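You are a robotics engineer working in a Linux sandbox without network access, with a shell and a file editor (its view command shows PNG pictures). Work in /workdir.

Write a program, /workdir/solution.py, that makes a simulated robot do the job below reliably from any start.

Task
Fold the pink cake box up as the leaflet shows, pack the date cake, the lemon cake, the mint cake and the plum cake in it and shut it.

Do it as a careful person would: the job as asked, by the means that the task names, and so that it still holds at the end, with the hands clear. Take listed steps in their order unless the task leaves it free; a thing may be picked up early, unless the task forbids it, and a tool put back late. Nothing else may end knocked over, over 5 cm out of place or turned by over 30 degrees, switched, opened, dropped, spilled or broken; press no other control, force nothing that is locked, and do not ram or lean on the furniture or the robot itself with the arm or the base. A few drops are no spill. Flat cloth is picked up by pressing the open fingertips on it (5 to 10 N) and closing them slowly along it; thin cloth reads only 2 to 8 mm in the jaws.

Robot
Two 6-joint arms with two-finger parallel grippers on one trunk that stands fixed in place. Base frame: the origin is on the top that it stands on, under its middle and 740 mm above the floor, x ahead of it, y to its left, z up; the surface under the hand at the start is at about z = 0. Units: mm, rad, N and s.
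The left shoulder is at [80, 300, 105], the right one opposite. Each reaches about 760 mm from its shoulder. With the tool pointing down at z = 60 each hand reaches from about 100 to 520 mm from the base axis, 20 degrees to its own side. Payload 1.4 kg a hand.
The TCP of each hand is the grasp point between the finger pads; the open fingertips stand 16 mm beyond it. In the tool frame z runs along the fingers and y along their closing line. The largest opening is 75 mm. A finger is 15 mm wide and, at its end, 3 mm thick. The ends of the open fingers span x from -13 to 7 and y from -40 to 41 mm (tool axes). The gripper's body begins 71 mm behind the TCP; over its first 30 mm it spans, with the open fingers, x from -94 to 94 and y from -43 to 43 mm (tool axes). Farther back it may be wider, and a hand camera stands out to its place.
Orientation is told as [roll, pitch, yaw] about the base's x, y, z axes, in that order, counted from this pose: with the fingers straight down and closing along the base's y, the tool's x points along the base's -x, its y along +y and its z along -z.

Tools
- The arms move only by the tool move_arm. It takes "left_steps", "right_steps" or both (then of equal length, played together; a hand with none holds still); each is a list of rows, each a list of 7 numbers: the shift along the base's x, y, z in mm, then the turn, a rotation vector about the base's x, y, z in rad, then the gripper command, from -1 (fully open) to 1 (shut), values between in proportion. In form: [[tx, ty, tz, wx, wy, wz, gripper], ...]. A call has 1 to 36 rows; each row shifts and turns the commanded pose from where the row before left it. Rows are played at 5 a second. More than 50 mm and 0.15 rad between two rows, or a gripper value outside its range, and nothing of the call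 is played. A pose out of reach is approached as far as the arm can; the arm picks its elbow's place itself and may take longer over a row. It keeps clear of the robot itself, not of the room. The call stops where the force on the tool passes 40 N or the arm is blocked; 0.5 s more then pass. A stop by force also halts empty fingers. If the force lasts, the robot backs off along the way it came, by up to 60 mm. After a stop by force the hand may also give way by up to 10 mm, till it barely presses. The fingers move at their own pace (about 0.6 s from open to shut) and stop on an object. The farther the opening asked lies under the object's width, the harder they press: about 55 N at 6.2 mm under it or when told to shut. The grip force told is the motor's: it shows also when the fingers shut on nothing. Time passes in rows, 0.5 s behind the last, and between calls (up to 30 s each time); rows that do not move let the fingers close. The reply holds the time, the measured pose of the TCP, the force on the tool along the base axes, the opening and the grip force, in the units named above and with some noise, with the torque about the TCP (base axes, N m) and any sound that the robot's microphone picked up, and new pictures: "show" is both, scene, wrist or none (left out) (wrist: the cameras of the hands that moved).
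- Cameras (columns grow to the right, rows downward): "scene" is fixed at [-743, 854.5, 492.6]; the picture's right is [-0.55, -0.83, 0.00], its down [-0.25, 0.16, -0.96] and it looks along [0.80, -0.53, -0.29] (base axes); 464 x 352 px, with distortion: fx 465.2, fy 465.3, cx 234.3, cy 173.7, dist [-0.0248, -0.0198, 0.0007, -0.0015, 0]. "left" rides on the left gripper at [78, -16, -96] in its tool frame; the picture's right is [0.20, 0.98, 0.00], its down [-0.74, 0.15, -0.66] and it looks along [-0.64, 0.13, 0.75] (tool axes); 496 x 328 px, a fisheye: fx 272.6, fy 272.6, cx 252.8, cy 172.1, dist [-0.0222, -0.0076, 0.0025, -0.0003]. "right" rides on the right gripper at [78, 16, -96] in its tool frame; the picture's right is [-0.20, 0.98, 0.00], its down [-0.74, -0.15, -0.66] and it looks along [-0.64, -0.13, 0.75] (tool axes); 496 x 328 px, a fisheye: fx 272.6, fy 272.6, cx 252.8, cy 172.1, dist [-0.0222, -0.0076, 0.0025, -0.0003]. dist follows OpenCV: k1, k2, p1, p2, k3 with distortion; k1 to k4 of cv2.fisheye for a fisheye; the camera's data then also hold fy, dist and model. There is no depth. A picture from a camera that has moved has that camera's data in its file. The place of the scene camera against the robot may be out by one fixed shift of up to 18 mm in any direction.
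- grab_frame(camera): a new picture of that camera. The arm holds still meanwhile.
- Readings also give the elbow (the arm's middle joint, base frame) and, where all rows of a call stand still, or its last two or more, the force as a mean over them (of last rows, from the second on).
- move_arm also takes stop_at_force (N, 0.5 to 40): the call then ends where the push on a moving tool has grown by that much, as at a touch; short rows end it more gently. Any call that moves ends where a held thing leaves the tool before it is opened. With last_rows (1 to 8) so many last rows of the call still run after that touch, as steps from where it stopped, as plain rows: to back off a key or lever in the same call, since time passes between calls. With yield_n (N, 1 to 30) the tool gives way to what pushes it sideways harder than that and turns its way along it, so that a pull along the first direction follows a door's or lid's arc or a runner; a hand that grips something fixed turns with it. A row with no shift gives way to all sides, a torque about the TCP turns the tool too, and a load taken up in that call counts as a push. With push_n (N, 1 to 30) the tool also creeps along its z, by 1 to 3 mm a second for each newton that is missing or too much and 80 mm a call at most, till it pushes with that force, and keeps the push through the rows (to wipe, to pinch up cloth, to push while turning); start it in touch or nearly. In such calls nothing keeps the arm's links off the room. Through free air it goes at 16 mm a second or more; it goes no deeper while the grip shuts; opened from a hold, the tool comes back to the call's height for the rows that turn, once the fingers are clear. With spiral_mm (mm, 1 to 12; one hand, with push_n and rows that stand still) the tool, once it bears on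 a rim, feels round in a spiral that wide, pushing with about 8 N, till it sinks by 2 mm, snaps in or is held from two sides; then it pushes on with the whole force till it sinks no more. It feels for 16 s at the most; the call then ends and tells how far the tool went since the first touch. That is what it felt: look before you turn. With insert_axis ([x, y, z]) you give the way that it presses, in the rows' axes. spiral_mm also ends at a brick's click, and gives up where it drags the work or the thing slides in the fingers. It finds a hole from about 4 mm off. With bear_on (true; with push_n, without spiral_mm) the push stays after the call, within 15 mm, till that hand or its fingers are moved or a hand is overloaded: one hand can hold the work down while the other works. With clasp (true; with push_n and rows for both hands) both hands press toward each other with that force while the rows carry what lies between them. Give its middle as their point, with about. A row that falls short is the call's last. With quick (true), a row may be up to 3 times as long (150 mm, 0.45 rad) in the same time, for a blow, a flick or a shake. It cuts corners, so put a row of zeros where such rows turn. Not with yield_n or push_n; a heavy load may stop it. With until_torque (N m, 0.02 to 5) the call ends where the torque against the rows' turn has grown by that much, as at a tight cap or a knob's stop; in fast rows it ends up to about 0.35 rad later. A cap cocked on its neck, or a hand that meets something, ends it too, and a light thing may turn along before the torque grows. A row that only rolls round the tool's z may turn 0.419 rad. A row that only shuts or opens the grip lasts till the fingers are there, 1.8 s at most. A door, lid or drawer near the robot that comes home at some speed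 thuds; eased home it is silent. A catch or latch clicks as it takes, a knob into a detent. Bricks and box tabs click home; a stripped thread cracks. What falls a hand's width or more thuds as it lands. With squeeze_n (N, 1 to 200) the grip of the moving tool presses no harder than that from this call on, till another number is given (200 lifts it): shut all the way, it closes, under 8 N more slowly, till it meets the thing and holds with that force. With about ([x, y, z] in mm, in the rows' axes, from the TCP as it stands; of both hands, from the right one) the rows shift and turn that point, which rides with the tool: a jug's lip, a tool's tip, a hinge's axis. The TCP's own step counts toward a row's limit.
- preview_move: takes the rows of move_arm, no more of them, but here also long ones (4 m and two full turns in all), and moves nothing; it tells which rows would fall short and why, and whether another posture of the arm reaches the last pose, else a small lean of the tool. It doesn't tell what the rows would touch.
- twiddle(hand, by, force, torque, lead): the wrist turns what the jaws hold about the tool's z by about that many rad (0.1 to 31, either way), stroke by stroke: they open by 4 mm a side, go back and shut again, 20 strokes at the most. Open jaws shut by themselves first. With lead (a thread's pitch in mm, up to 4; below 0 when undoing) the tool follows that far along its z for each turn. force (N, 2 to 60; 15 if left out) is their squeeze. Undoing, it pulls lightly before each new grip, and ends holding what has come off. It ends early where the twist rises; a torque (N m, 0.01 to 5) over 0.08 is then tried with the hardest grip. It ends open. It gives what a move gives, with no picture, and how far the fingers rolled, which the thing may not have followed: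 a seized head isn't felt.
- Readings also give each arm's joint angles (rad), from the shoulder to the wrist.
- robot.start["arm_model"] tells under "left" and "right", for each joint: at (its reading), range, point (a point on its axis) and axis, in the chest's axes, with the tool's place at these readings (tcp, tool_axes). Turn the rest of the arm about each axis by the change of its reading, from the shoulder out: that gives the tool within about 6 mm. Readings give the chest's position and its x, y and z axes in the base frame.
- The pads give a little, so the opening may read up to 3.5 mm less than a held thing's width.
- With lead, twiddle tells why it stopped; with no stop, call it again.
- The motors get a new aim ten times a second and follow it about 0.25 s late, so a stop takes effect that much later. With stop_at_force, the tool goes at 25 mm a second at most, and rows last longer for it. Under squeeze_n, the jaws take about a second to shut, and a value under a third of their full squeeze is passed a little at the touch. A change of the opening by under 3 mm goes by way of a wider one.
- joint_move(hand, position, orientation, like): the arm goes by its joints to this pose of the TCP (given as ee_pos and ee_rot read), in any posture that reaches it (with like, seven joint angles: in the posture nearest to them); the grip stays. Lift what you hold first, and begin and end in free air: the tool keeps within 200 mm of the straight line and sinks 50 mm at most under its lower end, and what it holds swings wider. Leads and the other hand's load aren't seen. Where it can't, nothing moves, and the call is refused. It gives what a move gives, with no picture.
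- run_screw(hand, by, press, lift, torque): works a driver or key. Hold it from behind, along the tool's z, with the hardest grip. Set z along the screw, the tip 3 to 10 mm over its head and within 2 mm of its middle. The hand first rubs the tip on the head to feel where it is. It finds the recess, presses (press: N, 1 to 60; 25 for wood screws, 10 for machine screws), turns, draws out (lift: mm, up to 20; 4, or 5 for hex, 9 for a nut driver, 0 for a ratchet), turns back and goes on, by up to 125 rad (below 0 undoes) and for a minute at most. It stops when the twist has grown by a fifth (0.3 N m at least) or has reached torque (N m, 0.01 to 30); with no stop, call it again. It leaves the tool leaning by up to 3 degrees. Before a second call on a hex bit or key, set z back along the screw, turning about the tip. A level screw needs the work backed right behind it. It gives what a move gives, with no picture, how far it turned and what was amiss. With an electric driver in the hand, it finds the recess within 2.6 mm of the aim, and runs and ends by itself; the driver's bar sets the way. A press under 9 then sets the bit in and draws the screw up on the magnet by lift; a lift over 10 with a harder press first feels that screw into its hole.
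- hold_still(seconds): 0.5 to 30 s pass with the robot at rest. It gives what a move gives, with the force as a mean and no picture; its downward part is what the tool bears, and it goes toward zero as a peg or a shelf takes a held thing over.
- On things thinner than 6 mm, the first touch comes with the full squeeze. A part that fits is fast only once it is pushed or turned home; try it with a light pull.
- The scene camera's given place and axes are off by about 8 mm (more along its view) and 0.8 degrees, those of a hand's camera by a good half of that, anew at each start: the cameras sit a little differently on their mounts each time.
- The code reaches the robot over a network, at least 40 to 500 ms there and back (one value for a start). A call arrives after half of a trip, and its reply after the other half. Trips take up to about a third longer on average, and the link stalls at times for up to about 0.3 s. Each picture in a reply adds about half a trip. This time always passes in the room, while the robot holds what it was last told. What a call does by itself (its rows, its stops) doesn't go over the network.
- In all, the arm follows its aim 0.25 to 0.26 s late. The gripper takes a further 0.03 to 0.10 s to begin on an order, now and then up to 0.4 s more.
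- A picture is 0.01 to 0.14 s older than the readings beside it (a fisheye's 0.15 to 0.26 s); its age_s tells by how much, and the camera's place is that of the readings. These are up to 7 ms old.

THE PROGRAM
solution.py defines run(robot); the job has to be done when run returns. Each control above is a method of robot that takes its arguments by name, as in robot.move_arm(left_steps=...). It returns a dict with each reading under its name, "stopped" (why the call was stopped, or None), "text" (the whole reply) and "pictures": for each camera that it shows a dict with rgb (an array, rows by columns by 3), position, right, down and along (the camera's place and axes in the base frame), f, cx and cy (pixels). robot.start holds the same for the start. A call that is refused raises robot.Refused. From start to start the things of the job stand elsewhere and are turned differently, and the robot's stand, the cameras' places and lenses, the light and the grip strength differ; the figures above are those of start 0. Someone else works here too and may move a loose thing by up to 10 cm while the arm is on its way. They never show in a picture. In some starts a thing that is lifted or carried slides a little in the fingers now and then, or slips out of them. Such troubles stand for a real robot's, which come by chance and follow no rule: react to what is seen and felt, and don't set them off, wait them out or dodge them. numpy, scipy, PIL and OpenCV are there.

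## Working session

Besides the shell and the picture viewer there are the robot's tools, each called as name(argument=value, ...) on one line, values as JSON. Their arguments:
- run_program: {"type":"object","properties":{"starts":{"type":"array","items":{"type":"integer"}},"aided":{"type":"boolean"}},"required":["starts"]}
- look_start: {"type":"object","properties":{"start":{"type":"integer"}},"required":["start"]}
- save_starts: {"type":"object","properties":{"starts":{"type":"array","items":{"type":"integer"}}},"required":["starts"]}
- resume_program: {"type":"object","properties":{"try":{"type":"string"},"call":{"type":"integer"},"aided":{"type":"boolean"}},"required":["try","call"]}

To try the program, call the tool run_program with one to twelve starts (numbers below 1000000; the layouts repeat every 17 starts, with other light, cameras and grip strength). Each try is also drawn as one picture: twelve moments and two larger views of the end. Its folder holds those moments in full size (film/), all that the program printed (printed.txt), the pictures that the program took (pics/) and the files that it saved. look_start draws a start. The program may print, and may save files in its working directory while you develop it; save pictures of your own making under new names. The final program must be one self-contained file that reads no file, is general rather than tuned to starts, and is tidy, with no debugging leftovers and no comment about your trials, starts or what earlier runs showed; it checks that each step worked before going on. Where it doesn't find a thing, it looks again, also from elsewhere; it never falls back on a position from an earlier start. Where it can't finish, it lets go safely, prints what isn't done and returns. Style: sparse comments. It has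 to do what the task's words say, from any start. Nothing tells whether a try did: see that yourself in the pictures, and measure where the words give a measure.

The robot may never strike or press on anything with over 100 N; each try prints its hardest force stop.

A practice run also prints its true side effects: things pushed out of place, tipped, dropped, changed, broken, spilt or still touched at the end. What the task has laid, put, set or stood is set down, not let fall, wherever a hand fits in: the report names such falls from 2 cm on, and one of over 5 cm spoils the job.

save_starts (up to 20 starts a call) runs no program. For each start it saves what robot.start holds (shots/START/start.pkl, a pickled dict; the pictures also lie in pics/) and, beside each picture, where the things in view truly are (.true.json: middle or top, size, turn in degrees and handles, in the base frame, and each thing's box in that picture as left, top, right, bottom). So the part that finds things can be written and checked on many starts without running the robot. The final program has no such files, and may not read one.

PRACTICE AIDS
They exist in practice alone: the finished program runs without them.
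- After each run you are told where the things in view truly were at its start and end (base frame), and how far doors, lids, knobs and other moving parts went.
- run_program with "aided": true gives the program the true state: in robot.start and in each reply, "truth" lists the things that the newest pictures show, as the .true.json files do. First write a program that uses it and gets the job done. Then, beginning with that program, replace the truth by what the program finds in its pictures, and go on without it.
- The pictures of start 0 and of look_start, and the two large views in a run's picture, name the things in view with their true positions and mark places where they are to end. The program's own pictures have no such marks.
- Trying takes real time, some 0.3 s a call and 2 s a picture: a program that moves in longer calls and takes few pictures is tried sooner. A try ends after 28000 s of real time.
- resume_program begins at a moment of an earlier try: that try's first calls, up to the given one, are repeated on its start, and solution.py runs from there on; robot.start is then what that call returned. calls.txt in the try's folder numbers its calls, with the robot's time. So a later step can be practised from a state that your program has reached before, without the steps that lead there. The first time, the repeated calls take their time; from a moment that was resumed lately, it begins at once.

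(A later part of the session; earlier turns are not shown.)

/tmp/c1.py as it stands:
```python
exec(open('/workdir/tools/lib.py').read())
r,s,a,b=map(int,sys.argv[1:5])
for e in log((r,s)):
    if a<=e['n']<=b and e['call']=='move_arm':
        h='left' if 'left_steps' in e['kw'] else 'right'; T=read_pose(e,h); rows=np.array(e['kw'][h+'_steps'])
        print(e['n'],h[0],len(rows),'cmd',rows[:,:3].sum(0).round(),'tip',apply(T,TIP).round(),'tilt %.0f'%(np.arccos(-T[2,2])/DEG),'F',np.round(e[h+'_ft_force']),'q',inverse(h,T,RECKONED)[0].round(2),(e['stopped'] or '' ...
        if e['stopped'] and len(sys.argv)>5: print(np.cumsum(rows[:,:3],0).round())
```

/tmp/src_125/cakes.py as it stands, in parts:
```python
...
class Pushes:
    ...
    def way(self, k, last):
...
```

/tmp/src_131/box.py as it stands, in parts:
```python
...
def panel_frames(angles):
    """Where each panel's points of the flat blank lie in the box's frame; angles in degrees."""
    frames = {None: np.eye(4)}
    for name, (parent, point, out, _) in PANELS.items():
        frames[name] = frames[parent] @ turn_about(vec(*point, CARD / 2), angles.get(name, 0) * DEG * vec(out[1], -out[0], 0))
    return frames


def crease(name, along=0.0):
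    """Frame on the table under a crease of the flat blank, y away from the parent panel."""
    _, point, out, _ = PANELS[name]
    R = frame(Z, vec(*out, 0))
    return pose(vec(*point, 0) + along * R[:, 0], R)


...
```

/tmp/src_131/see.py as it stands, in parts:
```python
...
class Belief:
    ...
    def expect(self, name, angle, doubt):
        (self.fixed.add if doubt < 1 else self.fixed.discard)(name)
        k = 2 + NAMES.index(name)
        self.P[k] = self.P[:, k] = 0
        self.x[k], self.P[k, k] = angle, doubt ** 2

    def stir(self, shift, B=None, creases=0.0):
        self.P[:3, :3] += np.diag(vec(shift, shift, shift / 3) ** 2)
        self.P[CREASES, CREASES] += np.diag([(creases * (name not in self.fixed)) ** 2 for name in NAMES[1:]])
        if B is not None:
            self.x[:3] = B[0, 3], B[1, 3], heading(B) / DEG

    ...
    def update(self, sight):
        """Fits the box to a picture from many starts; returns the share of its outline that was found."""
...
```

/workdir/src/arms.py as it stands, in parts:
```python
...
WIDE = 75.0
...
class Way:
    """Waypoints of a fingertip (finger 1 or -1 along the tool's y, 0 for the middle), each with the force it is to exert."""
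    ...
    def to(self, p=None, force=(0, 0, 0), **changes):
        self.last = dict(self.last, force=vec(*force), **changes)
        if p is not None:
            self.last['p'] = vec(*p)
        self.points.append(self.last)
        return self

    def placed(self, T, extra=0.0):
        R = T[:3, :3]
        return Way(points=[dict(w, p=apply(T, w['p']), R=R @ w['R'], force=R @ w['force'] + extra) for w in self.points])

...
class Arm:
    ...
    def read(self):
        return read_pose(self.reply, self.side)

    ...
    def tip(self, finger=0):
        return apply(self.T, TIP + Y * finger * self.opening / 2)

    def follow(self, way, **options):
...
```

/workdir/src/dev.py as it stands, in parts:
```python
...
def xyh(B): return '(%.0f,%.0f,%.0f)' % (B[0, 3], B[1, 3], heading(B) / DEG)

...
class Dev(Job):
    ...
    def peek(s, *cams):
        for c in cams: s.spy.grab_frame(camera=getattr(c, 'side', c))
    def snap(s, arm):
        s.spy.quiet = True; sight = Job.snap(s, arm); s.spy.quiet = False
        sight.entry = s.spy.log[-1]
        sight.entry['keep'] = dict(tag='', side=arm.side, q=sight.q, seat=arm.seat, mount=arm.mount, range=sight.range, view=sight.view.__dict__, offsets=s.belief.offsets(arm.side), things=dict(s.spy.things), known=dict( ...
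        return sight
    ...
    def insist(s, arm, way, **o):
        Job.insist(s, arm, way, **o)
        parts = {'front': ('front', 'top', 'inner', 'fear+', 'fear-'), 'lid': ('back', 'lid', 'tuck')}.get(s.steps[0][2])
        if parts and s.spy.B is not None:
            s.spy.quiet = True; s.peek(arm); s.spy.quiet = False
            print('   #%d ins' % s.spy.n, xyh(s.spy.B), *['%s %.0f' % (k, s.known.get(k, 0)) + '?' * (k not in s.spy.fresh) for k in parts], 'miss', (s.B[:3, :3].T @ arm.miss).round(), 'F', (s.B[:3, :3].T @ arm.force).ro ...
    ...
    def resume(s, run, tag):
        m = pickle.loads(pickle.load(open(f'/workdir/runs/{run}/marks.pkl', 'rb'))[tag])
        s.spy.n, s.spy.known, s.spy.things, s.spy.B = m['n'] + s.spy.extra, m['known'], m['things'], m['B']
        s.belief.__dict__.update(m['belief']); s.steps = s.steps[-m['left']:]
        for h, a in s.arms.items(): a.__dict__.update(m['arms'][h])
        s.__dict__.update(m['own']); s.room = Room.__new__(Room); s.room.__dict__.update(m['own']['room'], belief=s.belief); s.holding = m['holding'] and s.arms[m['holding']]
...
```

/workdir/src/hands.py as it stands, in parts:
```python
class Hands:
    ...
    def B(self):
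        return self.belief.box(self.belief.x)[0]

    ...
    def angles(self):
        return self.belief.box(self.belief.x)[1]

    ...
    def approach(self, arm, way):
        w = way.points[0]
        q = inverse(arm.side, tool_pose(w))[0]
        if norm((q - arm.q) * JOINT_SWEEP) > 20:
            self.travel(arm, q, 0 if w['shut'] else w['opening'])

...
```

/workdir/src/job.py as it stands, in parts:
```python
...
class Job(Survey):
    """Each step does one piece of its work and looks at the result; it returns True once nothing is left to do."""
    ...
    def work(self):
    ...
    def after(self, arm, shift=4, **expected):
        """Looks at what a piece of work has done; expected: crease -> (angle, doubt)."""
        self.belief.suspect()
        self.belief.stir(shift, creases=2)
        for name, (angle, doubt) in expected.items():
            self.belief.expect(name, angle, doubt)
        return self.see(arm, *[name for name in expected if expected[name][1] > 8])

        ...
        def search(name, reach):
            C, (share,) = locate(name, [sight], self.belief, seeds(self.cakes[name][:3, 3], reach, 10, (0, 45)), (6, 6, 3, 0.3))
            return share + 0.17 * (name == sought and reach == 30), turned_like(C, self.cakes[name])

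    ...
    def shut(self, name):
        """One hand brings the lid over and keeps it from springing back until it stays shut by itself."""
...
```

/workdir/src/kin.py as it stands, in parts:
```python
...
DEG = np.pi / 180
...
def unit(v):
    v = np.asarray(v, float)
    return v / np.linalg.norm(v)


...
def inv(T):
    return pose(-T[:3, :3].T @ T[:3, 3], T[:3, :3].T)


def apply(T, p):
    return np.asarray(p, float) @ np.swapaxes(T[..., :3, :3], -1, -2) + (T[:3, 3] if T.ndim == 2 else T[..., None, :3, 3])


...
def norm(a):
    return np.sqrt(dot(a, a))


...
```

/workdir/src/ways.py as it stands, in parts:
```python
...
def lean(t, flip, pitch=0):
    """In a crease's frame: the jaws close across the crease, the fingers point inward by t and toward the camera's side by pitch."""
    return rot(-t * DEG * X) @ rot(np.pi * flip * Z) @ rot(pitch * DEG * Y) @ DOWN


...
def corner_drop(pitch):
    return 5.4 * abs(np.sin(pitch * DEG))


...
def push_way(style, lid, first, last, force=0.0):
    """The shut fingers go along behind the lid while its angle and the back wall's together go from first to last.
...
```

View /workdir/view/a.png

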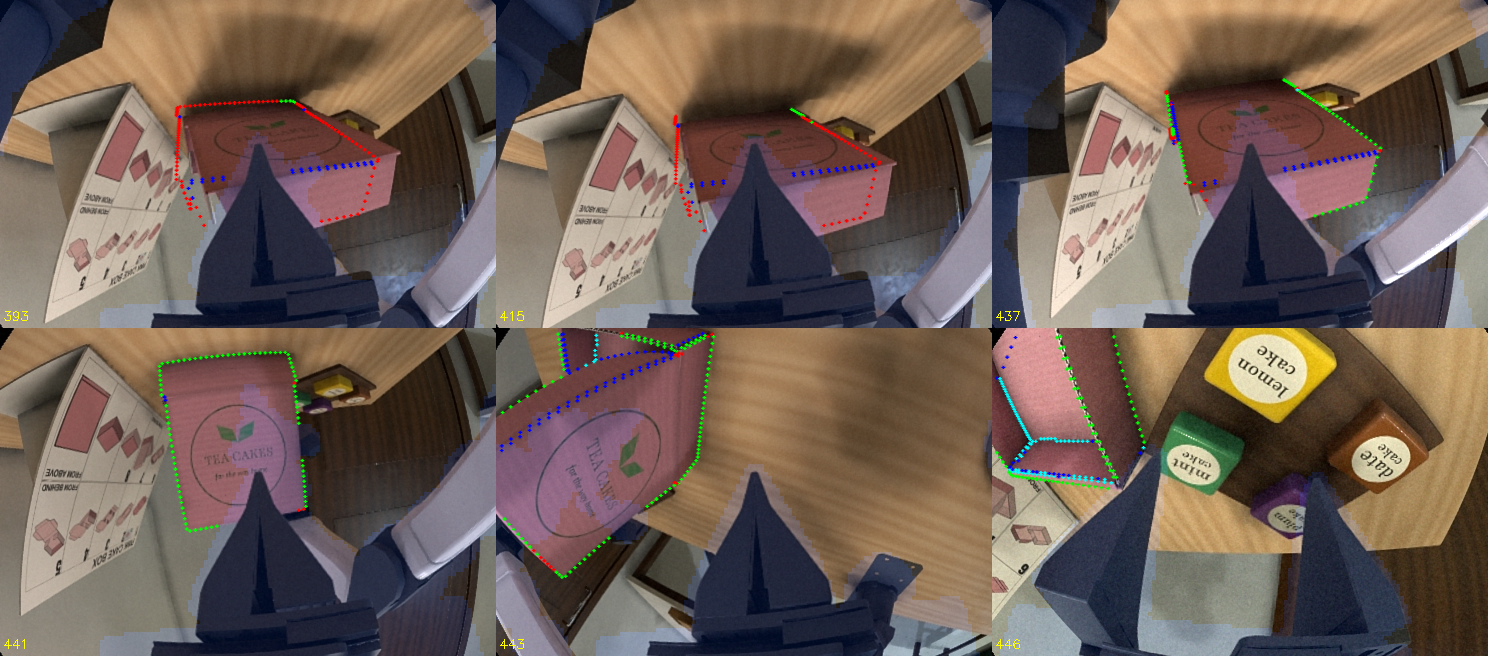

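View /workdir/runs/132_start340/film.png

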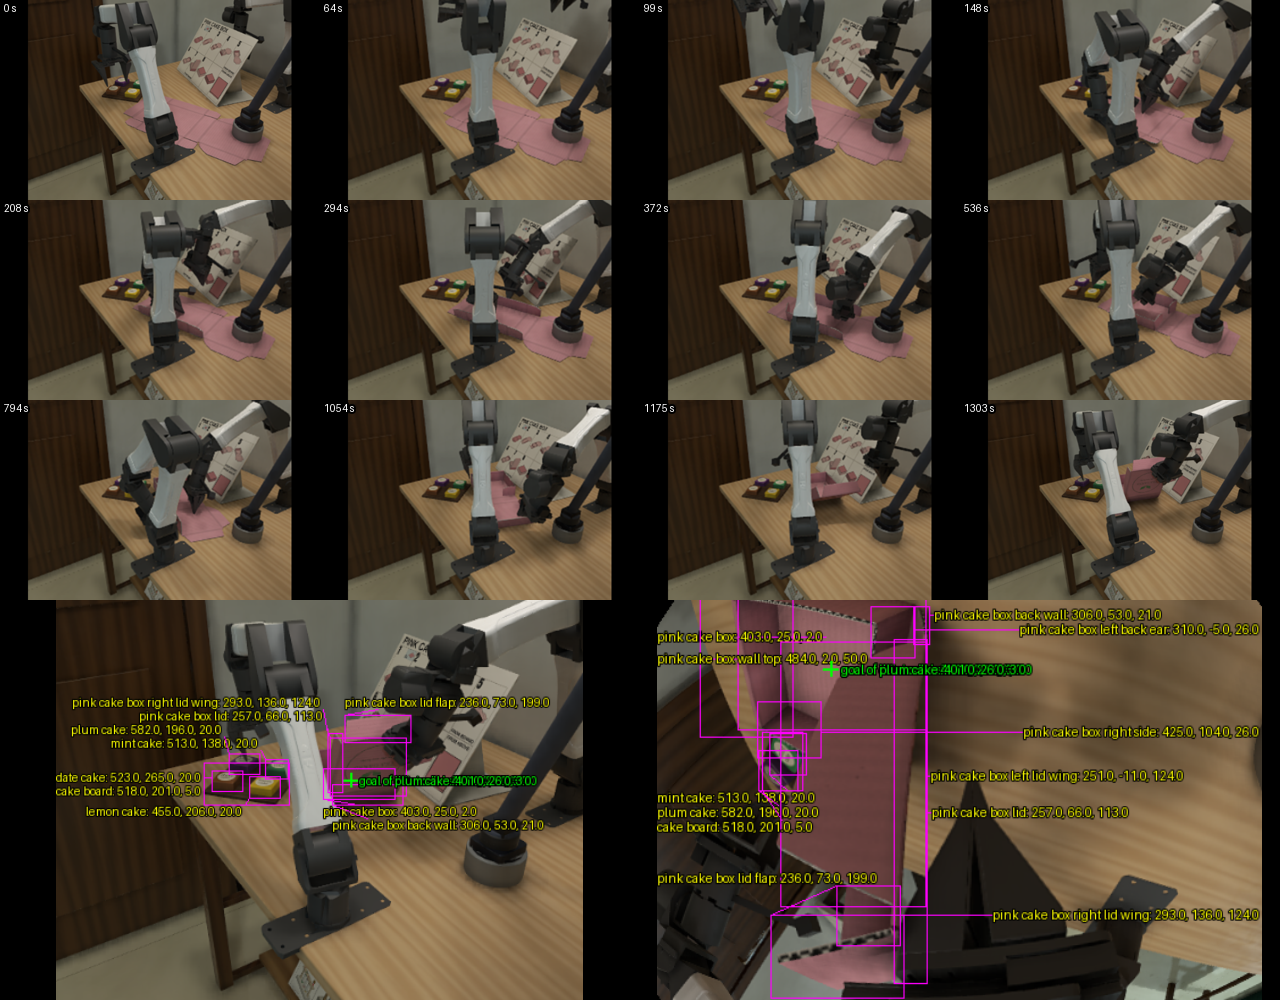

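```bash
cd /workdir && python3 /tmp/c1.py 132 340 389 404; python3 tools/v.py 132 340 395 397 399 401 403 409; sed -n '/^class Belief/,$p' src/see.py
```

```text
390 l 14 cmd [-57.  50. -14.] tip [435.  44.  62.] tilt 25 F [ 2. -1. -0.] q [ 0.45  0.71  1.09  1.14  1.18 -0.1 ] 
391 l 13 cmd [ -13.   31. -115.] tip [438.  48.   7.] tilt 27 F [-1. -1. 16.] q [ 0.44  0.7   1.32  0.89  1.17 -0.1 ] 
392 r 14 cmd [  7. 131. -21.] tip [116.  56. 123.] tilt 40 F [-1.  2.  1.] q [1.65 0.33 1.44 1.4  2.27 1.6 ] 
394 r 8 cmd [169. -47.  -5.] tip [280.  10. 119.] tilt 36 F [0. 1. 1.] q [1.14 0.14 1.71 0.85 2.04 0.32] 
396 r 16 cmd [ 66.  16. -44.] tip [344.  26.  68.] tilt 24 F [-2. -2.  1.] q [0.87 0.3  1.68 0.85 1.84 1.7 ] 
398 r 5 cmd [ -4. -70.  22.] tip [342. -42.  86.] tilt 26 F [ 0. -0. -0.] q [0.73 0.12 1.82 0.77 1.74 0.86] 
400 r 3 cmd [-10.  43. -10.] tip [331.  -3.  78.] tilt 22 F [-2. -2. -2.] q [0.79 0.27 1.66 0.84 1.63 0.62] 
402 r 5 cmd [-31.   7.  51.] tip [296.  11. 123.] tilt 30 F [-1.  1. -1.] q [0.78 0.18 1.63 0.88 1.29 0.13] 
404 r 14 cmd [ 48. -40. -54.] tip [349. -35.  82.] tilt 13 F [0. 1. 1.] q [ 0.92  0.33  1.58  1.06  1.72 -1.28] 
class Belief:
    """A Kalman filter over the box's place, its creases' angles and each arm's lasting and passing joint offsets (mm, degrees)."""

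    def __init__(self, starts):
        self.x, self.starts = np.zeros(JOINTS['right'].stop), starts
        self.levers = {side: (jacobian(side, q)[:, :3].T * DEG, sag(side, q) / DEG) for side, q in starts.items()}
        self.P = np.diag(np.r_[40, 40, 10, np.full(len(NAMES) - 1, 0.3), np.tile(np.r_[JOINT_OFFSET, JOINT_PLAY], 2)] ** 2)
        self.postures, self.fixed, self.suspects = dict.fromkeys(SIGN, np.zeros(6)), set(NAMES), []

    @staticmethod
    def box(x):
        return flat(x[0], x[1], x[2] * DEG), dict(zip(NAMES, np.r_[0, x[CREASES]]))

    def offsets(self, side, x=None):
        return (self.x if x is None else x)[JOINTS[side]].reshape(2, 6).sum(0) * DEG

    def camera(self, sight):
        return forward(sight.side, sight.q + self.offsets(sight.side))[0] @ sight.seat

    def feet(self, x):
        """The readings are true in the start posture, so an arm's errors there show as a shift of its foot."""
        return {side: RECKONED[side] - lever @ (x[JOINTS[side]][:6] + bend) for side, (lever, bend) in self.levers.items()}

    def doubt(self, name):
        return np.sqrt(np.diag(self.P)[2 + NAMES.index(name)])

    def expect(self, name, angle, doubt):
        (self.fixed.add if doubt < 1 else self.fixed.discard)(name)
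        k = 2 + NAMES.index(name)
        self.P[k] = self.P[:, k] = 0
        self.x[k], self.P[k, k] = angle, doubt ** 2

    def stir(self, shift, B=None, creases=0.0):
        self.P[:3, :3] += np.diag(vec(shift, shift, shift / 3) ** 2)
        self.P[CREASES, CREASES] += np.diag([(creases * (name not in self.fixed)) ** 2 for name in NAMES[1:]])
        if B is not None:
            self.x[:3] = B[0, 3], B[1, 3], heading(B) / DEG

    def suspect(self, B=None, **angles):
        """Notes another state that the next pictures are to be tried against."""
        B, angles = self.box(self.x)[0] if B is None else B, dict(self.box(self.x)[1], **angles)
        self.suspects.append([B[0, 3], B[1, 3], self.x[2] + wrap(heading(B) - self.x[2] * DEG) / DEG, *(angles[name] for name in NAMES[1:])])

    def moved(self, side, q):
        play = np.arange(len(self.x))[JOINTS[side]][6:]
        fade = np.ones(len(self.x))
        fade[play] = 0.7 * np.exp(-norm(q - self.postures[side]))
        self.x, self.P, self.postures[side] = self.x * fade, self.P * fade * fade[:, None], q
        self.P[play, play] += (1 - fade[play] ** 2) * JOINT_PLAY ** 2

    def slopes(self, sight, x):
        """The edges in view, and how they move across the picture with each part of the state."""
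        T, points, axes = forward(sight.side, sight.q + self.offsets(sight.side, x), self.feet(x))
        edges = Edges(sight, T @ sight.seat, *self.box(x))
        slope = dot(sight.view.project(edges.p + 0.1 * np.eye(3)[:, None], T @ sight.seat) - edges.uv, edges.normal).T / 0.1
        points = np.vstack([dot(edges.frames, HINGE_POINTS[:, None])[:, :3], points])
        axes = np.vstack([Z, dot(edges.frames, HINGE_AXES[:, None])[1:, :3], -axes])
        swing = (np.cross(edges.p, slope) @ axes.T + slope @ np.cross(points, axes).T) * DEG
        J = np.zeros((len(slope), len(x)))
        J[:, :CREASES.stop] = np.hstack([slope[:, :2], swing[:, :-6] * CARRIES.T[edges.owner]])
        J[:, JOINTS[sight.side]] = np.hstack([swing[:, -6:] + slope @ self.levers[sight.side][0], swing[:, -6:]])
        return edges, J

    def haze(self, sight, names, P=None):
        """The doubt about the hand's place over the box and about the named creases; under 1 is good enough."""
        P = self.P if P is None else P
        tip, J = apply(forward(sight.side, sight.q)[0], TIP), np.zeros((3, len(self.x)))
        J[:, :3] = -np.column_stack([X, Y, np.cross(Z, tip - self.x[:3]) * DEG])
        lever = jacobian(sight.side, sight.q, tip)[:, :3].T * DEG
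        J[:, JOINTS[sight.side]] = np.hstack([lever - self.levers[sight.side][0], lever])
        return np.sqrt(max([np.trace(J @ P @ J.T) / 16] + [np.diag(P)[2 + NAMES.index(name)] / 16 for name in names]))

    def promise(self, sight, names):
        edges, J = self.slopes(sight, self.x)
        return self.haze(sight, names, np.linalg.inv(np.linalg.inv(self.P) + J.T @ (J * 0.2 * (edges.weight * edges.sure)[:, None])))

    def refine(self, sight, x, firmness, reaches):
        """Gauss-Newton from x: the state, its information, its score and the share of the sure outline that was found."""
        for reach in reaches:
            edges, J = self.slopes(sight, x)
            if len(J) < 4 or x[CREASES].max() > 140:
                return x, firmness, -999.0, 0.0
            miss, plain = sight.offsets(edges, reach)
            step = np.zeros(len(x))
            for scale in reach, reach / 2, reach / 3:
                w = plain * edges.weight * np.where(edges.sure, 0.5, 0.12) / (1 + ((miss - J @ step) / max(scale, 1.5)) ** 2) ** 2
                H = J.T @ (J * w[:, None]) + firmness
                step = np.linalg.solve(H, J.T @ (w * miss) - firmness @ (x - self.x))
            x = x + step
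        found = plain * np.exp(-0.5 * (miss / 1.5) ** 2)
        score = np.where(edges.sure, 1.7 * found - 0.7, 0.6 * found - 0.15) @ edges.weight - (x - self.x) @ firmness @ (x - self.x) / 3
        C = forward(sight.side, sight.q + self.offsets(sight.side, x), self.feet(x))[0] @ sight.seat
        score -= 0.8 * np.isnan(crossings(edges.frames, C[:3, 3], apply(C, sight.blush), 1)).all(0).sum()
        return x, H, score, (found * edges.sure) @ edges.weight / (edges.sure @ edges.weight + 4)

    def update(self, sight):
        """Fits the box to a picture from many starts; returns the share of its outline that was found."""
        self.moved(sight.side, sight.q)
        firmness, doubt, rng = np.linalg.inv(self.P), np.sqrt(np.diag(self.P)), np.random.default_rng(0)
        fits = [self.refine(sight, np.r_[x, self.x[len(x):]], firmness, (20, 10, 5, 3)) for x in [self.x, *self.suspects]]
        for _ in range(1 + (doubt[CREASES].max() > 5)):
            starts = np.tile(max(fits, key=lambda fit: fit[2])[0], (int(min(4 + doubt[0] ** 2 / 12, 150)), 1))
            starts[:, :3] = self.x[:3] + rng.normal(size=(len(starts), 3)) * (doubt[:3] + (3, 3, 1))
            fits += [self.refine(sight, x, firmness, (30, 20, 10, 5, 3)) for x in starts]
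            for k in np.flatnonzero(doubt[CREASES] > 5) + CREASES.start:
                best = max(fits, key=lambda fit: fit[2])[0]
                for angle in np.arange(max(self.x[k] - 3 * doubt[k], min(self.x[k] - 10, 0)), min(self.x[k] + 3 * doubt[k], 130), 9):
                    fits.append(self.refine(sight, np.r_[best[:k], angle, best[k + 1:]], firmness, (10, 5, 3)))
        scores = np.array([fit[2] for fit in fits])
        x, H, _, share = self.refine(sight, fits[scores.argmax()][0], firmness, (3, 3))
        if share >= FOUND:
            rivals = np.average([(fit[0] - x) ** 2 for fit in fits], 0, np.exp((scores - scores.max()) / 1.2))
            self.x, self.P = x, np.linalg.inv(H) + np.diag(rivals * (np.arange(len(x)) < CREASES.stop))
            FOOT.update(self.feet(x))
        return share
```

View /workdir/view/a.png

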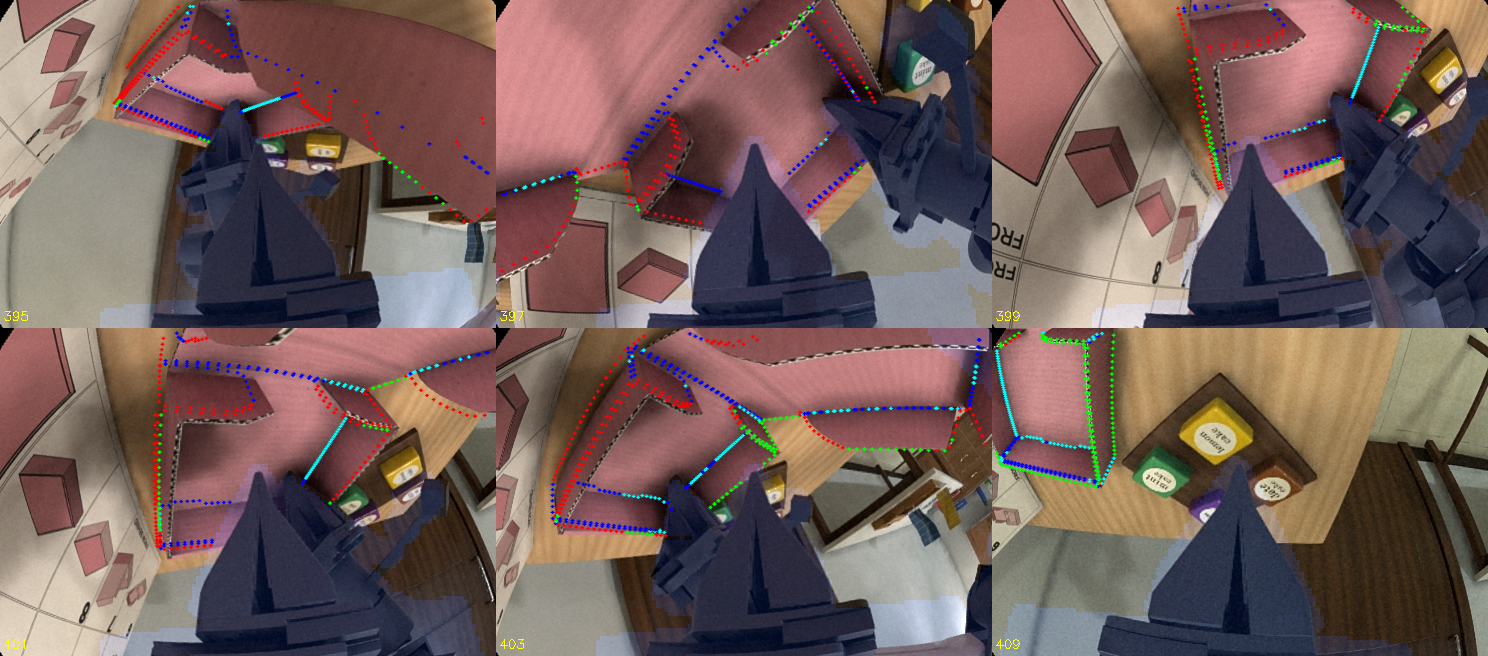

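```bash
cd /workdir && python3 /tmp/c2.py 132 351 26 | tail -24; python3 tools/v.py 132 351 376r 378r 380r 386 390r 398r
```

```text
   373 l 11 tip [55.  9. 73.] tilt 62 F [ 0. -0.  2.] o 24 ask 24 g 1 t1090 
   374 r 3 tip [-4.  0. 65.] tilt 53 F [-2. -0.  5.] o 0 ask 0 g 43 t1092 
   376 seen (400,22) {'back': 90, 'lid': 84, 'tuck': 93, 'wing+': 94, 'wing-': 91}
   377 l 4 tip [74. 19. 95.] tilt 26 F [-2.  1. -0.] o 53 ask 53 g 0 t1097 
   378 seen (400,22) {'back': 90, 'lid': 84, 'tuck': 93, 'wing+': 94, 'wing-': 91}
   379 l 14 tip [ 87.  -5. 118.] tilt 39 F [ 4. -3.  1.] o 53 ask 53 g 0 t1103 
   380 seen (400,22) {'back': 90, 'lid': 84, 'tuck': 93, 'wing+': 94, 'wing-': 91}
   381 l 12 tip [ 59.  83. 114.] tilt 17 F [ 0. -0. -1.] o 53 ask 53 g 0 t1109 
   382 seen (383,16) {'back': 103, 'lid': 74, 'tuck': 93, 'wing+': 93, 'wing-': 91}
   383 l 9 tip [ 80. -28.  93.] tilt 35 F [-2.  3. -1.] o 53 ask 53 g 0 t1117 
   384 seen (383,16) {'back': 103, 'lid': 74, 'tuck': 93, 'wing+': 93, 'wing-': 91}
   385 l 7 tip [108.  51. 107.] tilt 26 F [-4.  3. -2.] o 53 ask 53 g 0 t1122 
   386 seen (372,11) {'back': 93, 'lid': 84, 'tuck': 35, 'wing+': 93, 'wing-': 91}
   388 r 4 tip [-9.  2. 89.] tilt 54 F [ 1. -0. -1.] o 0 ask 0 g 43 t1131 
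   390 seen (369,11) {'back': 89, 'lid': 71, 'tuck': 52, 'wing+': 106, 'wing-': 89}
   392 l 11 tip [57. 11. 95.] tilt 45 F [2. 0. 1.] o 57 ask 57 g 0 t1138 
   393 l 16 tip [58.  8. 80.] tilt 59 F [-2.  3.  5.] o 38 ask 37 g 3 t1142 
   394 l 20 tip [54.  8. 80.] tilt 62 F [-1.  1.  4.] o 32 ask 32 g 1 t1147 
   395 l 20 tip [55. 10. 73.] tilt 62 F [-1.  1.  1.] o 24 ask 24 g 1 t1152 
   396 r 3 tip [-5.  4. 65.] tilt 53 F [0. 1. 5.] o 0 ask 0 g 43 t1153 
   398 seen (369,11) {'back': 89, 'lid': 84, 'tuck': 93, 'wing+': 106, 'wing-': 89}
   399 l 9 tip [53. 55. 99.] tilt 29 F [ 2. -2.  1.] o 53 ask 53 g 0 t1161 
   400 seen (344,4) {'back': 95, 'lid': 82, 'tuck': 50, 'wing+': 105, 'wing-': 89}
   402 r 4 tip [-10.   1.  87.] tilt 53 F [-1. -1. -1.] o 0 ask 0 g 43 t1166 
```

View /workdir/view/a.png

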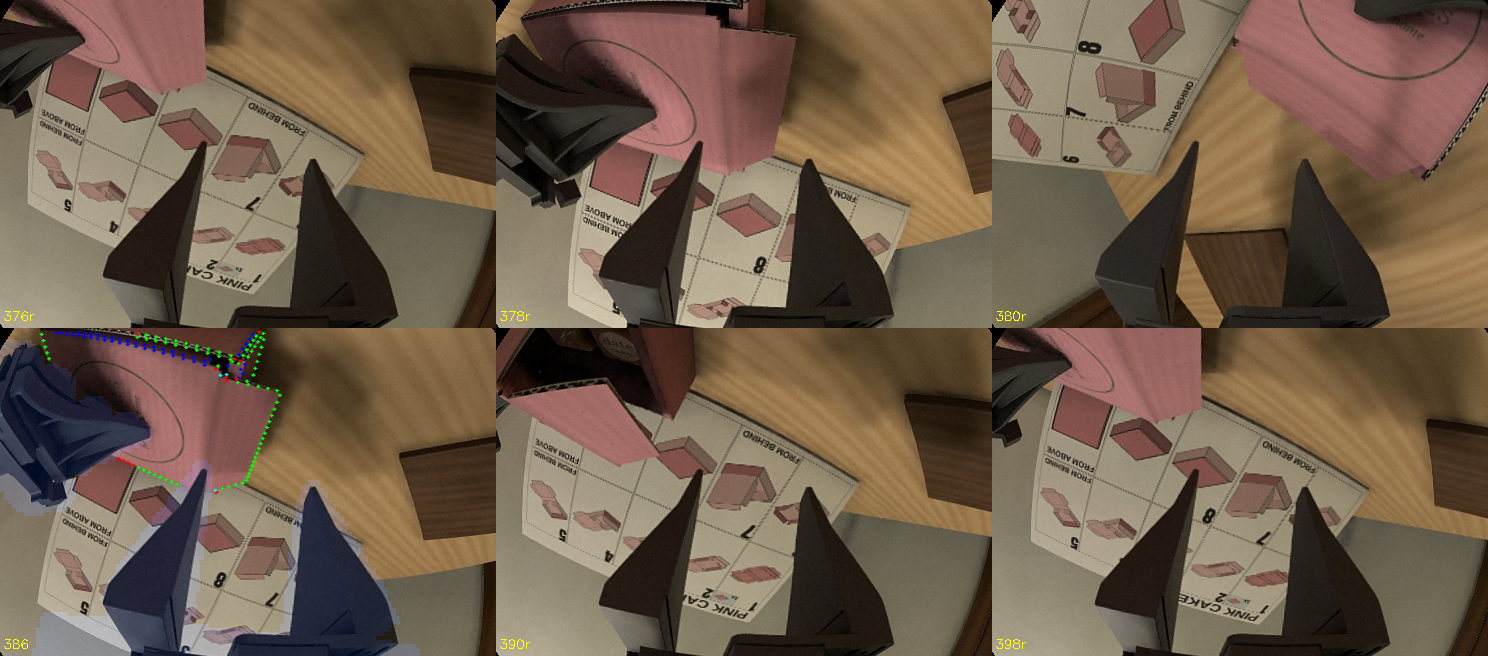

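```bash
cd /workdir && cat > /tmp/c3.py <<'E'
import glob,re,os
rows=[]
for d in glob.glob('/workdir/runs/*_start*'):
    r=int(os.path.basename(d).split('_')[0])
    if r<100 or not os.path.exists(d+'/printed.txt'): continue
    t=open(d+'/printed.txt').read()
    m=re.search(r"DONE (restore board|pack 4)[^\n]*'tuck': (\d+)",t)
    if not m: continue
    f=re.search(r"DONE fold_flap tuck[^\n]*'tuck': (\d+)",t)
    n=len(re.findall('again fold_flap tuck',t))
    rest=t[m.end():]
    ins=re.findall(r"ins \((-?\d+),(-?\d+),-?\d+\) back (\d+)\?? lid (\d+)\?? tuck (\d+)\??.* o(\d+)",rest)
    end=re.search(r"DONE shut[^\n]*",rest)
    e=end and [re.search("'%s': (\d+)"%k,end[0]) for k in ('back','lid','tuck')]
    mv=len(ins)>1 and round(((int(ins[0][0])-int(ins[1][0]))**2+(int(ins[0][1])-int(ins[1][1]))**2)**.5)
    rows.append((int(m[2]),os.path.basename(d),'folded',f and f[1],n,'n_ins',len(ins),[i[3:] for i in ins[:2]],'moved',mv,'end',e and [x and x[1] for x in e]))
for r in sorted(rows): print(*r)
E
python3 /tmp/c3.py; ls runs/132_start351; grep -n "tuck\|wing" src/box.py
```

```text
51 122_start13 folded 65 1 n_ins 0 [] moved False end None
63 120_start0 folded 73 1 n_ins 0 [] moved False end None
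66 120_start11 folded 66 1 n_ins 0 [] moved False end None
68 122_start0 folded 69 1 n_ins 2 [('84', '92', '47'), ('91', '88', '61')] moved 0 end ['88', '95', '85']
68 131_start174 folded 68 1 n_ins 3 [('68', '77', '48'), ('84', '91', '30')] moved 13 end ['88', '94', '86']
69 132_start348 folded 72 1 n_ins 0 [] moved False end ['87', '93', '85']
69 132_start351 folded 72 1 n_ins 0 [] moved False end None
70 124_start18 folded 71 1 n_ins 2 [('83', '94', '38'), ('92', '87', '54')] moved 0 end ['88', '95', '85']
70 124_start28 folded 70 1 n_ins 2 [('84', '92', '46'), ('93', '88', '61')] moved 1 end ['89', '93', '87']
70 127_start37 folded 70 1 n_ins 2 [('83', '92', '38'), ('93', '86', '47')] moved 0 end ['87', '93', '86']
71 119_start13 folded 72 1 n_ins 0 [] moved False end ['41', '46', '50']
71 119_start6 folded 71 1 n_ins 0 [] moved False end ['90', '94', '86']
71 120_start12 folded 72 1 n_ins 0 [] moved False end None
71 131_start185 folded 71 1 n_ins 3 [('69', '79', '48'), ('84', '92', '30')] moved 12 end ['88', '95', '86']
72 122_start10 folded 73 1 n_ins 2 [('84', '95', '45'), ('94', '95', '64')] moved 0 end ['88', '94', '86']
72 131_start172 folded 72 1 n_ins 3 [('68', '82', '51'), ('85', '93', '34')] moved 11 end ['88', '95', '85']
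72 132_start344 folded 81 1 n_ins 0 [] moved False end ['92', '90', '73']
73 119_start20 folded 73 1 n_ins 0 [] moved False end ['30', '37', '30']
73 124_start23 folded 73 1 n_ins 2 [('84', '96', '36'), ('94', '96', '54')] moved 1 end ['88', '95', '85']
73 124_start30 folded 73 1 n_ins 4 [('80', '91', '36'), ('74', '69', '55')] moved 2 end ['88', '95', '85']
73 127_start42 folded 73 1 n_ins 2 [('84', '92', '46'), ('94', '92', '60')] moved 1 end ['88', '94', '86']
73 131_start170 folded 74 1 n_ins 3 [('68', '88', '50'), ('85', '96', '34')] moved 11 end ['88', '94', '86']
73 132_start353 folded 74 1 n_ins 0 [] moved False end ['90', '93', '85']
74 110_start7 folded 74 1 n_ins 0 [] moved False end ['90', '95', '85']
74 122_start5 folded 75 1 n_ins 2 [('86', '94', '43'), ('93', '87', '61')] moved 1 end ['87', '93', '87']
74 127_start34 folded 74 1 n_ins 2 [('85', '92', '44'), ('92', '88', '61')] moved 0 end ['87', '93', '86']
74 131_start180 folded 75 1 n_ins 3 [('64', '82', '59'), ('86', '96', '45')] moved 3 end ['88', '94', '85']
74 132_start355 folded 77 1 n_ins 0 [] moved False end None
75 120_start1 folded 75 1 n_ins 0 [] moved False end None
75 120_start7 folded 75 1 n_ins 0 [] moved False end None
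75 127_start48 folded 75 1 n_ins 2 [('84', '92', '32'), ('93', '92', '47')] moved 0 end ['88', '94', '86']
75 127_start66 folded 75 1 n_ins 8 [('79', '88', '44'), ('71', '69', '61')] moved 1 end None
75 131_start176 folded 76 1 n_ins 3 [('73', '86', '49'), ('85', '99', '34')] moved 9 end ['88', '94', '85']
76 110_start0 folded 76 1 n_ins 0 [] moved False end None
76 124_start29 folded 76 1 n_ins 2 [('84', '93', '46'), ('93', '93', '61')] moved 0 end ['88', '92', '93']
76 127_start41 folded 76 1 n_ins 2 [('80', '90', '43'), ('74', '76', '61')] moved 0 end None
76 127_start45 folded 76 1 n_ins 2 [('86', '103', '46'), ('93', '103', '62')] moved 0 end ['88', '93', '86']
76 132_start343 folded 73 1 n_ins 0 [] moved False end ['90', '92', '76']
76 132_start350 folded 78 1 n_ins 0 [] moved False end ['93', '90', '74']
77 119_start10 folded 77 1 n_ins 0 [] moved False end None
77 119_start5 folded 77 1 n_ins 0 [] moved False end ['90', '92', '87']
77 120_start14 folded 77 1 n_ins 0 [] moved False end None
77 122_start20 folded 77 1 n_ins 2 [('85', '98', '36'), ('87', '90', '54')] moved 0 end ['88', '95', '85']
77 127_start84 folded 77 1 n_ins 2 [('84', '93', '46'), ('93', '87', '61')] moved 0 end ['89', '93', '87']
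77 131_start182 folded 77 1 n_ins 3 [('68', '85', '51'), ('85', '100', '37')] moved 6 end ['88', '94', '86']
78 120_start2 folded 79 1 n_ins 0 [] moved False end None
78 122_start2 folded 78 1 n_ins 2 [('85', '96', '36'), ('92', '88', '55')] moved 0 end ['88', '94', '85']
78 127_start55 folded 78 1 n_ins 2 [('85', '92', '36'), ('93', '92', '54')] moved 0 end ['88', '94', '86']
78 131_start171 folded 78 1 n_ins 3 [('69', '88', '51'), ('85', '100', '36')] moved 6 end ['88', '93', '86']
78 131_start177 folded 78 1 n_ins 3 [('71', '89', '50'), ('85', '98', '36')] moved 4 end ['88', '93', '86']
79 120_start9 folded 79 1 n_ins 0 [] moved False end None
79 122_start14 folded 79 1 n_ins 2 [('85', '102', '36'), ('91', '89', '55')] moved 0 end ['88', '95', '85']
80 127_start39 folded 80 1 n_ins 2 [('85', '99', '35'), ('93', '99', '54')] moved 0 end ['88', '94', '86']
80 132_start354 folded 76 1 n_ins 0 [] moved False end ['89', '93', '85']
81 124_start26 folded 82 1 n_ins 2 [('85', '92', '44'), ('92', '88', '61')] moved 0 end ['88', '93', '87']
81 131_start179 folded 81 1 n_ins 3 [('67', '89', '51'), ('84', '104', '37')] moved 2 end ['87', '92', '87']
81 132_start342 folded 80 1 n_ins 0 [] moved False end ['90', '92', '72']
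81 132_start346 folded 81 1 n_ins 0 [] moved False end ['92', '90', '72']
82 131_start186 folded 83 1 n_ins 3 [('66', '93', '44'), ('84', '106', '32')] moved 2 end ['89', '93', '86']
85 132_start345 folded 86 1 n_ins 0 [] moved False end ['103', '77', '76']
90 120_start8 folded 70 1 n_ins 0 [] moved False end None
calls.txt
film
film.png
log.pkl
marks.pkl
pics
printed.txt
solution.py
19:        'tuck': ('lid', (-297, 0), (-1, 0), both_ways([(-337, 60), (-297, 71)])),
26:                ('wing', 'lid', (-216, 77.5), (0, 1), [(-289, 77.5), (-274, 116), (-184, 116), (-165, 107), (-150, 96), (-142, 85), (-140.5, 77.5)])):/tmp/c3.py:14: SyntaxWarning: invalid escape sequence '\d'
  e=end and [re.search("'%s': (\d+)"%k,end[0]) for k in ('back','lid','tuck')]
```

```bash
cd /workdir && cp -r src /tmp/src_132 && cat > src/t3.py <<'E'

def gw(style, lid, tuck, bent, slack, seat, low, pinch=118):
    def across(way, lid, tuck, shift=(0, 0, 0), slack=0, **changes):
        F = panel_frames({'back': 90, 'lid': lid, 'tuck': tuck})
        upper, lower = apply(F['lid'], (inward - 297) * X), apply(F['tuck'], -low * X)
        line = unit(upper - lower)
        R = crease('front')[:3, :3] @ lean(np.arcsin(line[2]) / DEG, flip, pitch)
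        p = lower + corner_drop(pitch) * np.cross(Y, line) - 15 * R[1, 2] * Y - 7 * X + shift
        way.to(p, R=R, opening=min(norm(upper - lower) + slack, WIDE), **changes)
    inward, flip, pitch = style
    over, sit, close, down, undo = (Way(finger=1 - 2 * flip) for _ in range(5))
    across(over, 70, 75, 85 * X, 4)
    across(over, lid, tuck, (52, 0, 28), 4)
    if bent:
        across(over, lid, tuck, (15, 0, 5), slack, speed=15)
        across(over, lid, bent, slack=slack, speed=4)
    else:
        across(over, lid, tuck, (12, 0, 9), 4, speed=15); bent = tuck
    across(sit, lid + 1.5, bent, force=-seat * Z, speed=4)
    for angle in (bent + pinch) / 2, pinch, pinch, pinch:
        across(close, lid + 2, angle, force=-seat * Z, speed=4)
    across(down, 81, pinch - 4, force=-2 * Z, speed=6)
    across(undo, lid, 100, (3, 0, 2), 8, speed=6)
    across(undo, lid, tuck, (15, 0, 9), 8, speed=8)
    across(undo, lid, tuck, (52, 0, 28), 4)
    across(undo, 70, 75, 85 * X, 4)
    return over, sit, close, down, undo

def main(d):
    d.resume('132_start351', 350)
    d.steps = d.steps[-1:]
    def state(tag, guide):
        d.spy.quiet = True; d.peek(guide); d.spy.quiet = False
        R = d.B[:3, :3].T
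        print('   #%d' % d.spy.n, tag, xyh(d.spy.B), *['%s %.0f' % (k, d.known.get(k, 0)) + '?' * (k not in d.spy.fresh) for k in ('back', 'lid', 'tuck')], 'miss', (R @ guide.miss).round(), 'F', (R @ guide.force).round(), 'o%.0f' % guide.opening, 'pusher', apply(inv(d.B), guide.other.tip()).round())
    def tuck_in(s, arm, push):
        guide = arm.other
        for v in (0, 4, 1.5, 325), (90, 10, 1.5, 325), (100, 10, 1.0, 325), (90, 10, 0.5, 325), (100, 14, 0, 328):
            print('VARIANT', v, {k: round(d.angles[k]) for k in ('back', 'lid', 'tuck')}, xyh(d.spy.B), d.known.get('tuck'))
            over, sit, close, down, undo = (w.placed(d.B) for w in gw((33, 0, -45), d.closure - 90, d.angles['tuck'], *v))
            rest = d.angles['tuck']
            d.approach(guide, over)
            Job.insist(d, guide, over, squeeze_n=20)
            if v[0]: state('bent', guide)
            Job.insist(d, guide, sit); state('sit', guide)
            Job.insist(d, guide, close); state('pinch', guide)
            keep = d.belief.x.copy(), d.belief.P.copy()
            d.belief.stir(8); d.belief.expect('lid', d.angles['lid'] + 3, 6); d.belief.expect('tuck', 98, 14); d.names = 'lid', 'tuck'
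            d.belief.update(d.snap(guide)); d.names = ()
            d.belief.x, d.belief.P = keep
            Job.insist(d, guide, undo)
            d.after(guide, 12, lid=(66, 6), tuck=(rest, 6))
            arm.follow(push_way((0, (52, 52), 90), 0, 159, 159, 0.8).placed(d.B))
            d.after(guide, lid=(66, 6))
        raise RuntimeError('done')
    Job.tuck_in = tuck_in
    d.work()
    print('END all done')
E
tools/b.sh t3; tail -22 src/dev.py
```

```text
def _logged_update(b, sight):
    prior = pickle.dumps(b.__dict__); share = _update(b, sight)
    if b is D.belief and hasattr(sight, 'entry'):
        sight.entry['keep'].update(prior=prior, post=pickle.dumps(b.__dict__), share=share, names=D.names); D.report(sight, share)
    return share
def _logged_stir(b, shift, B=None, creases=0.0):
    if B is not None and shift: print('  slide', xyh(b.box(b.x)[0]), '->', xyh(B))
    _stir(b, shift, B, creases)
Belief.update, Belief.stir = _logged_update, _logged_stir

_plan_push = plan_push
def plan_push(room, side, cost):
    t = time.process_time(); way = _plan_push(room, side, cost); goal = way.style; w = way.points[4]; R = w['R']
    print('  push', xyh(room.board), '->', xyh(goal), 'at', apply(inv(room.board), way.points[3]['p'])[:2].round(), 'f', w['force'], len(way.points) - 6, 'z', R[:, 2], 'x', R[:, 0], 'cost %.0f>%.0f' % (cost(room.board), cost(goal)), '%.0fs' % (time.process_time() - t))
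    return way

def run(robot):
    d = Dev(robot)
    try: main(d)
    except Exception: print('END', traceback.format_exc()[-700:])
    finally:
        pickle.dump(d.spy.log, open('log.pkl', 'wb')); pickle.dump(d.spy.marks, open('marks.pkl', 'wb')); print(' ' * 3000)
```

resume_program(try="132_start351", call=350, aided=true)

```text
start 351: the program ran to its end; ended at 1148 s after 73 calls; force stops 0; side effects: cake box lid is still touched; picture: runs/133_start351/film.png
truly, at the start (base frame, mm): pink cake box middle [267.0, 225.0, 2.0], turned 101.0 degrees; date cake middle [712.0, 123.0, 20.0], turned 78.0 degrees; pink cake box inside top [265.0, 225.0, 3.0], turned 101.0 degrees; lemon cake middle [737.0, 210.0, 20.0], turned 74.0 degrees; mint cake middle [650.0, 235.0, 20.0], turned 78.0 degrees; plum cake middle [625.0, 149.0, 20.0], turned 66.0 degrees; pink cake box wall top middle [402.0, 251.0, 2.0], turned to -0.0 degrees (shut 90.0, open 0.0); pink cake box inner wall middle [429.0, 256.0, 2.0], turned to 0.0 degrees (shut 90.0, open 0.0); pink cake box front wall middle [375.0, 246.0, 2.0], turned to -0.0 degrees (shut 90.0, open 0.0); pink cake box right front ear middle [357.0, 350.0, 2.0], turned to -0.0 degrees (shut 90.0, open 0.0); pink cake box left front ear middle [397.0, 143.0, 2.0], turned to -0.0 degrees (shut 90.0, open 0.0); pink cake box right side middle [247.0, 329.0, 2.0], turned to 0.0 degrees (shut 90.0, open 0.0); cake box leaflet middle [533.0, -152.0, 133.0], turned -170.0 degrees; pink cake box left side middle [286.0, 122.0, 2.0], turned to 0.0 degrees (shut 90.0, open 0.0); pink cake box back wall middle [158.0, 205.0, 2.0], turned to -0.0 degrees (shut 90.0, open 0.0); pink cake box right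 back ear middle [139.0, 308.0, 2.0], turned to 0.0 degrees (shut 90.0, open 0.0)
truly, at the end (base frame, mm): pink cake box middle [378.0, 15.0, 2.0], turned 112.0 degrees; plum cake middle [401.0, 61.0, 14.0], turned 20.0 degrees; pink cake box lid middle [366.0, 11.0, 74.0], turned to 76.4 degrees (shut 90.0, open 0.0); pink cake box left lid wing middle [403.0, -58.0, 58.0], turned to 89.4 degrees (shut 90.0, open 0.0); pink cake box right lid wing middle [346.0, 85.0, 58.0], turned to 91.6 degrees (shut 90.0, open 0.0); pink cake box back wall middle [296.0, -17.0, 26.0], turned to 85.8 degrees (shut 90.0, open 0.0); pink cake box left back ear middle [320.0, -66.0, 26.0], turned to 89.4 degrees (shut 90.0, open 0.0); pink cake box lid flap middle [449.0, 44.0, 84.0], turned to 70.1 degrees (shut 90.0, open 0.0); pink cake box left side middle [408.0, -61.0, 26.0], turned to 89.3 degrees (shut 90.0, open 0.0); pink cake box right side middle [348.0, 91.0, 26.0], turned to 89.3 degrees (shut 90.0, open 0.0); pink cake box wall top middle [455.0, 46.0, 50.0], turned to 90.8 degrees (shut 90.0, open 0.0); pink cake box inner wall middle [452.0, 45.0, 26.0], turned to 88.3 degrees (shut 90.0, open 0.0); pink cake box front wall middle [459.0, 47.0, 26.0], turned to 89.4 degrees (shut 90.0, open 0.0); pink cake box left front ear middle [475.0, -3.0, 26.0], turned to 89.6 degrees (shut 90.0, open 0.0); cake box leaflet middle [534.0, -154.0, 133.0], turned -169.0 degrees; cake board middle [681.0, 179.0, 5.0], turned 74.0 degrees
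truly, parts that move: pink cake box wall top turns from 90 (shut) to 0 (open) degrees: -0 at the start, -0.5 to 98.1 on the way, 90.8 at the end; pink cake box inner wall turns from 90 (shut) to 0 (open) degrees: 0 at the start, 0 to 107 on the way, 88.3 at the end; pink cake box front wall turns from 90 (shut) to 0 (open) degrees: -0 at the start, -2.8 to 90.5 on the way, 89.4 at the end; pink cake box right front ear turns from 90 (shut) to 0 (open) degrees: -0 at the start, -2.2 to 124.5 on the way, 89.6 at the end; pink cake box left front ear turns from 90 (shut) to 0 (open) degrees: -0 at the start, -1 to 125 on the way, 89.6 at the end; pink cake box right side turns from 90 (shut) to 0 (open) degrees: 0 at the start, 0 to 135.5 on the way, 89.3 at the end; pink cake box left side turns from 90 (shut) to 0 (open) degrees: 0 at the start, 0 to 134.7 on the way, 89.3 at the end; pink cake box back wall turns from 90 (shut) to 0 (open) degrees: -0 at the start, -2.8 to 90.6 on the way, 85.8 at the end
```

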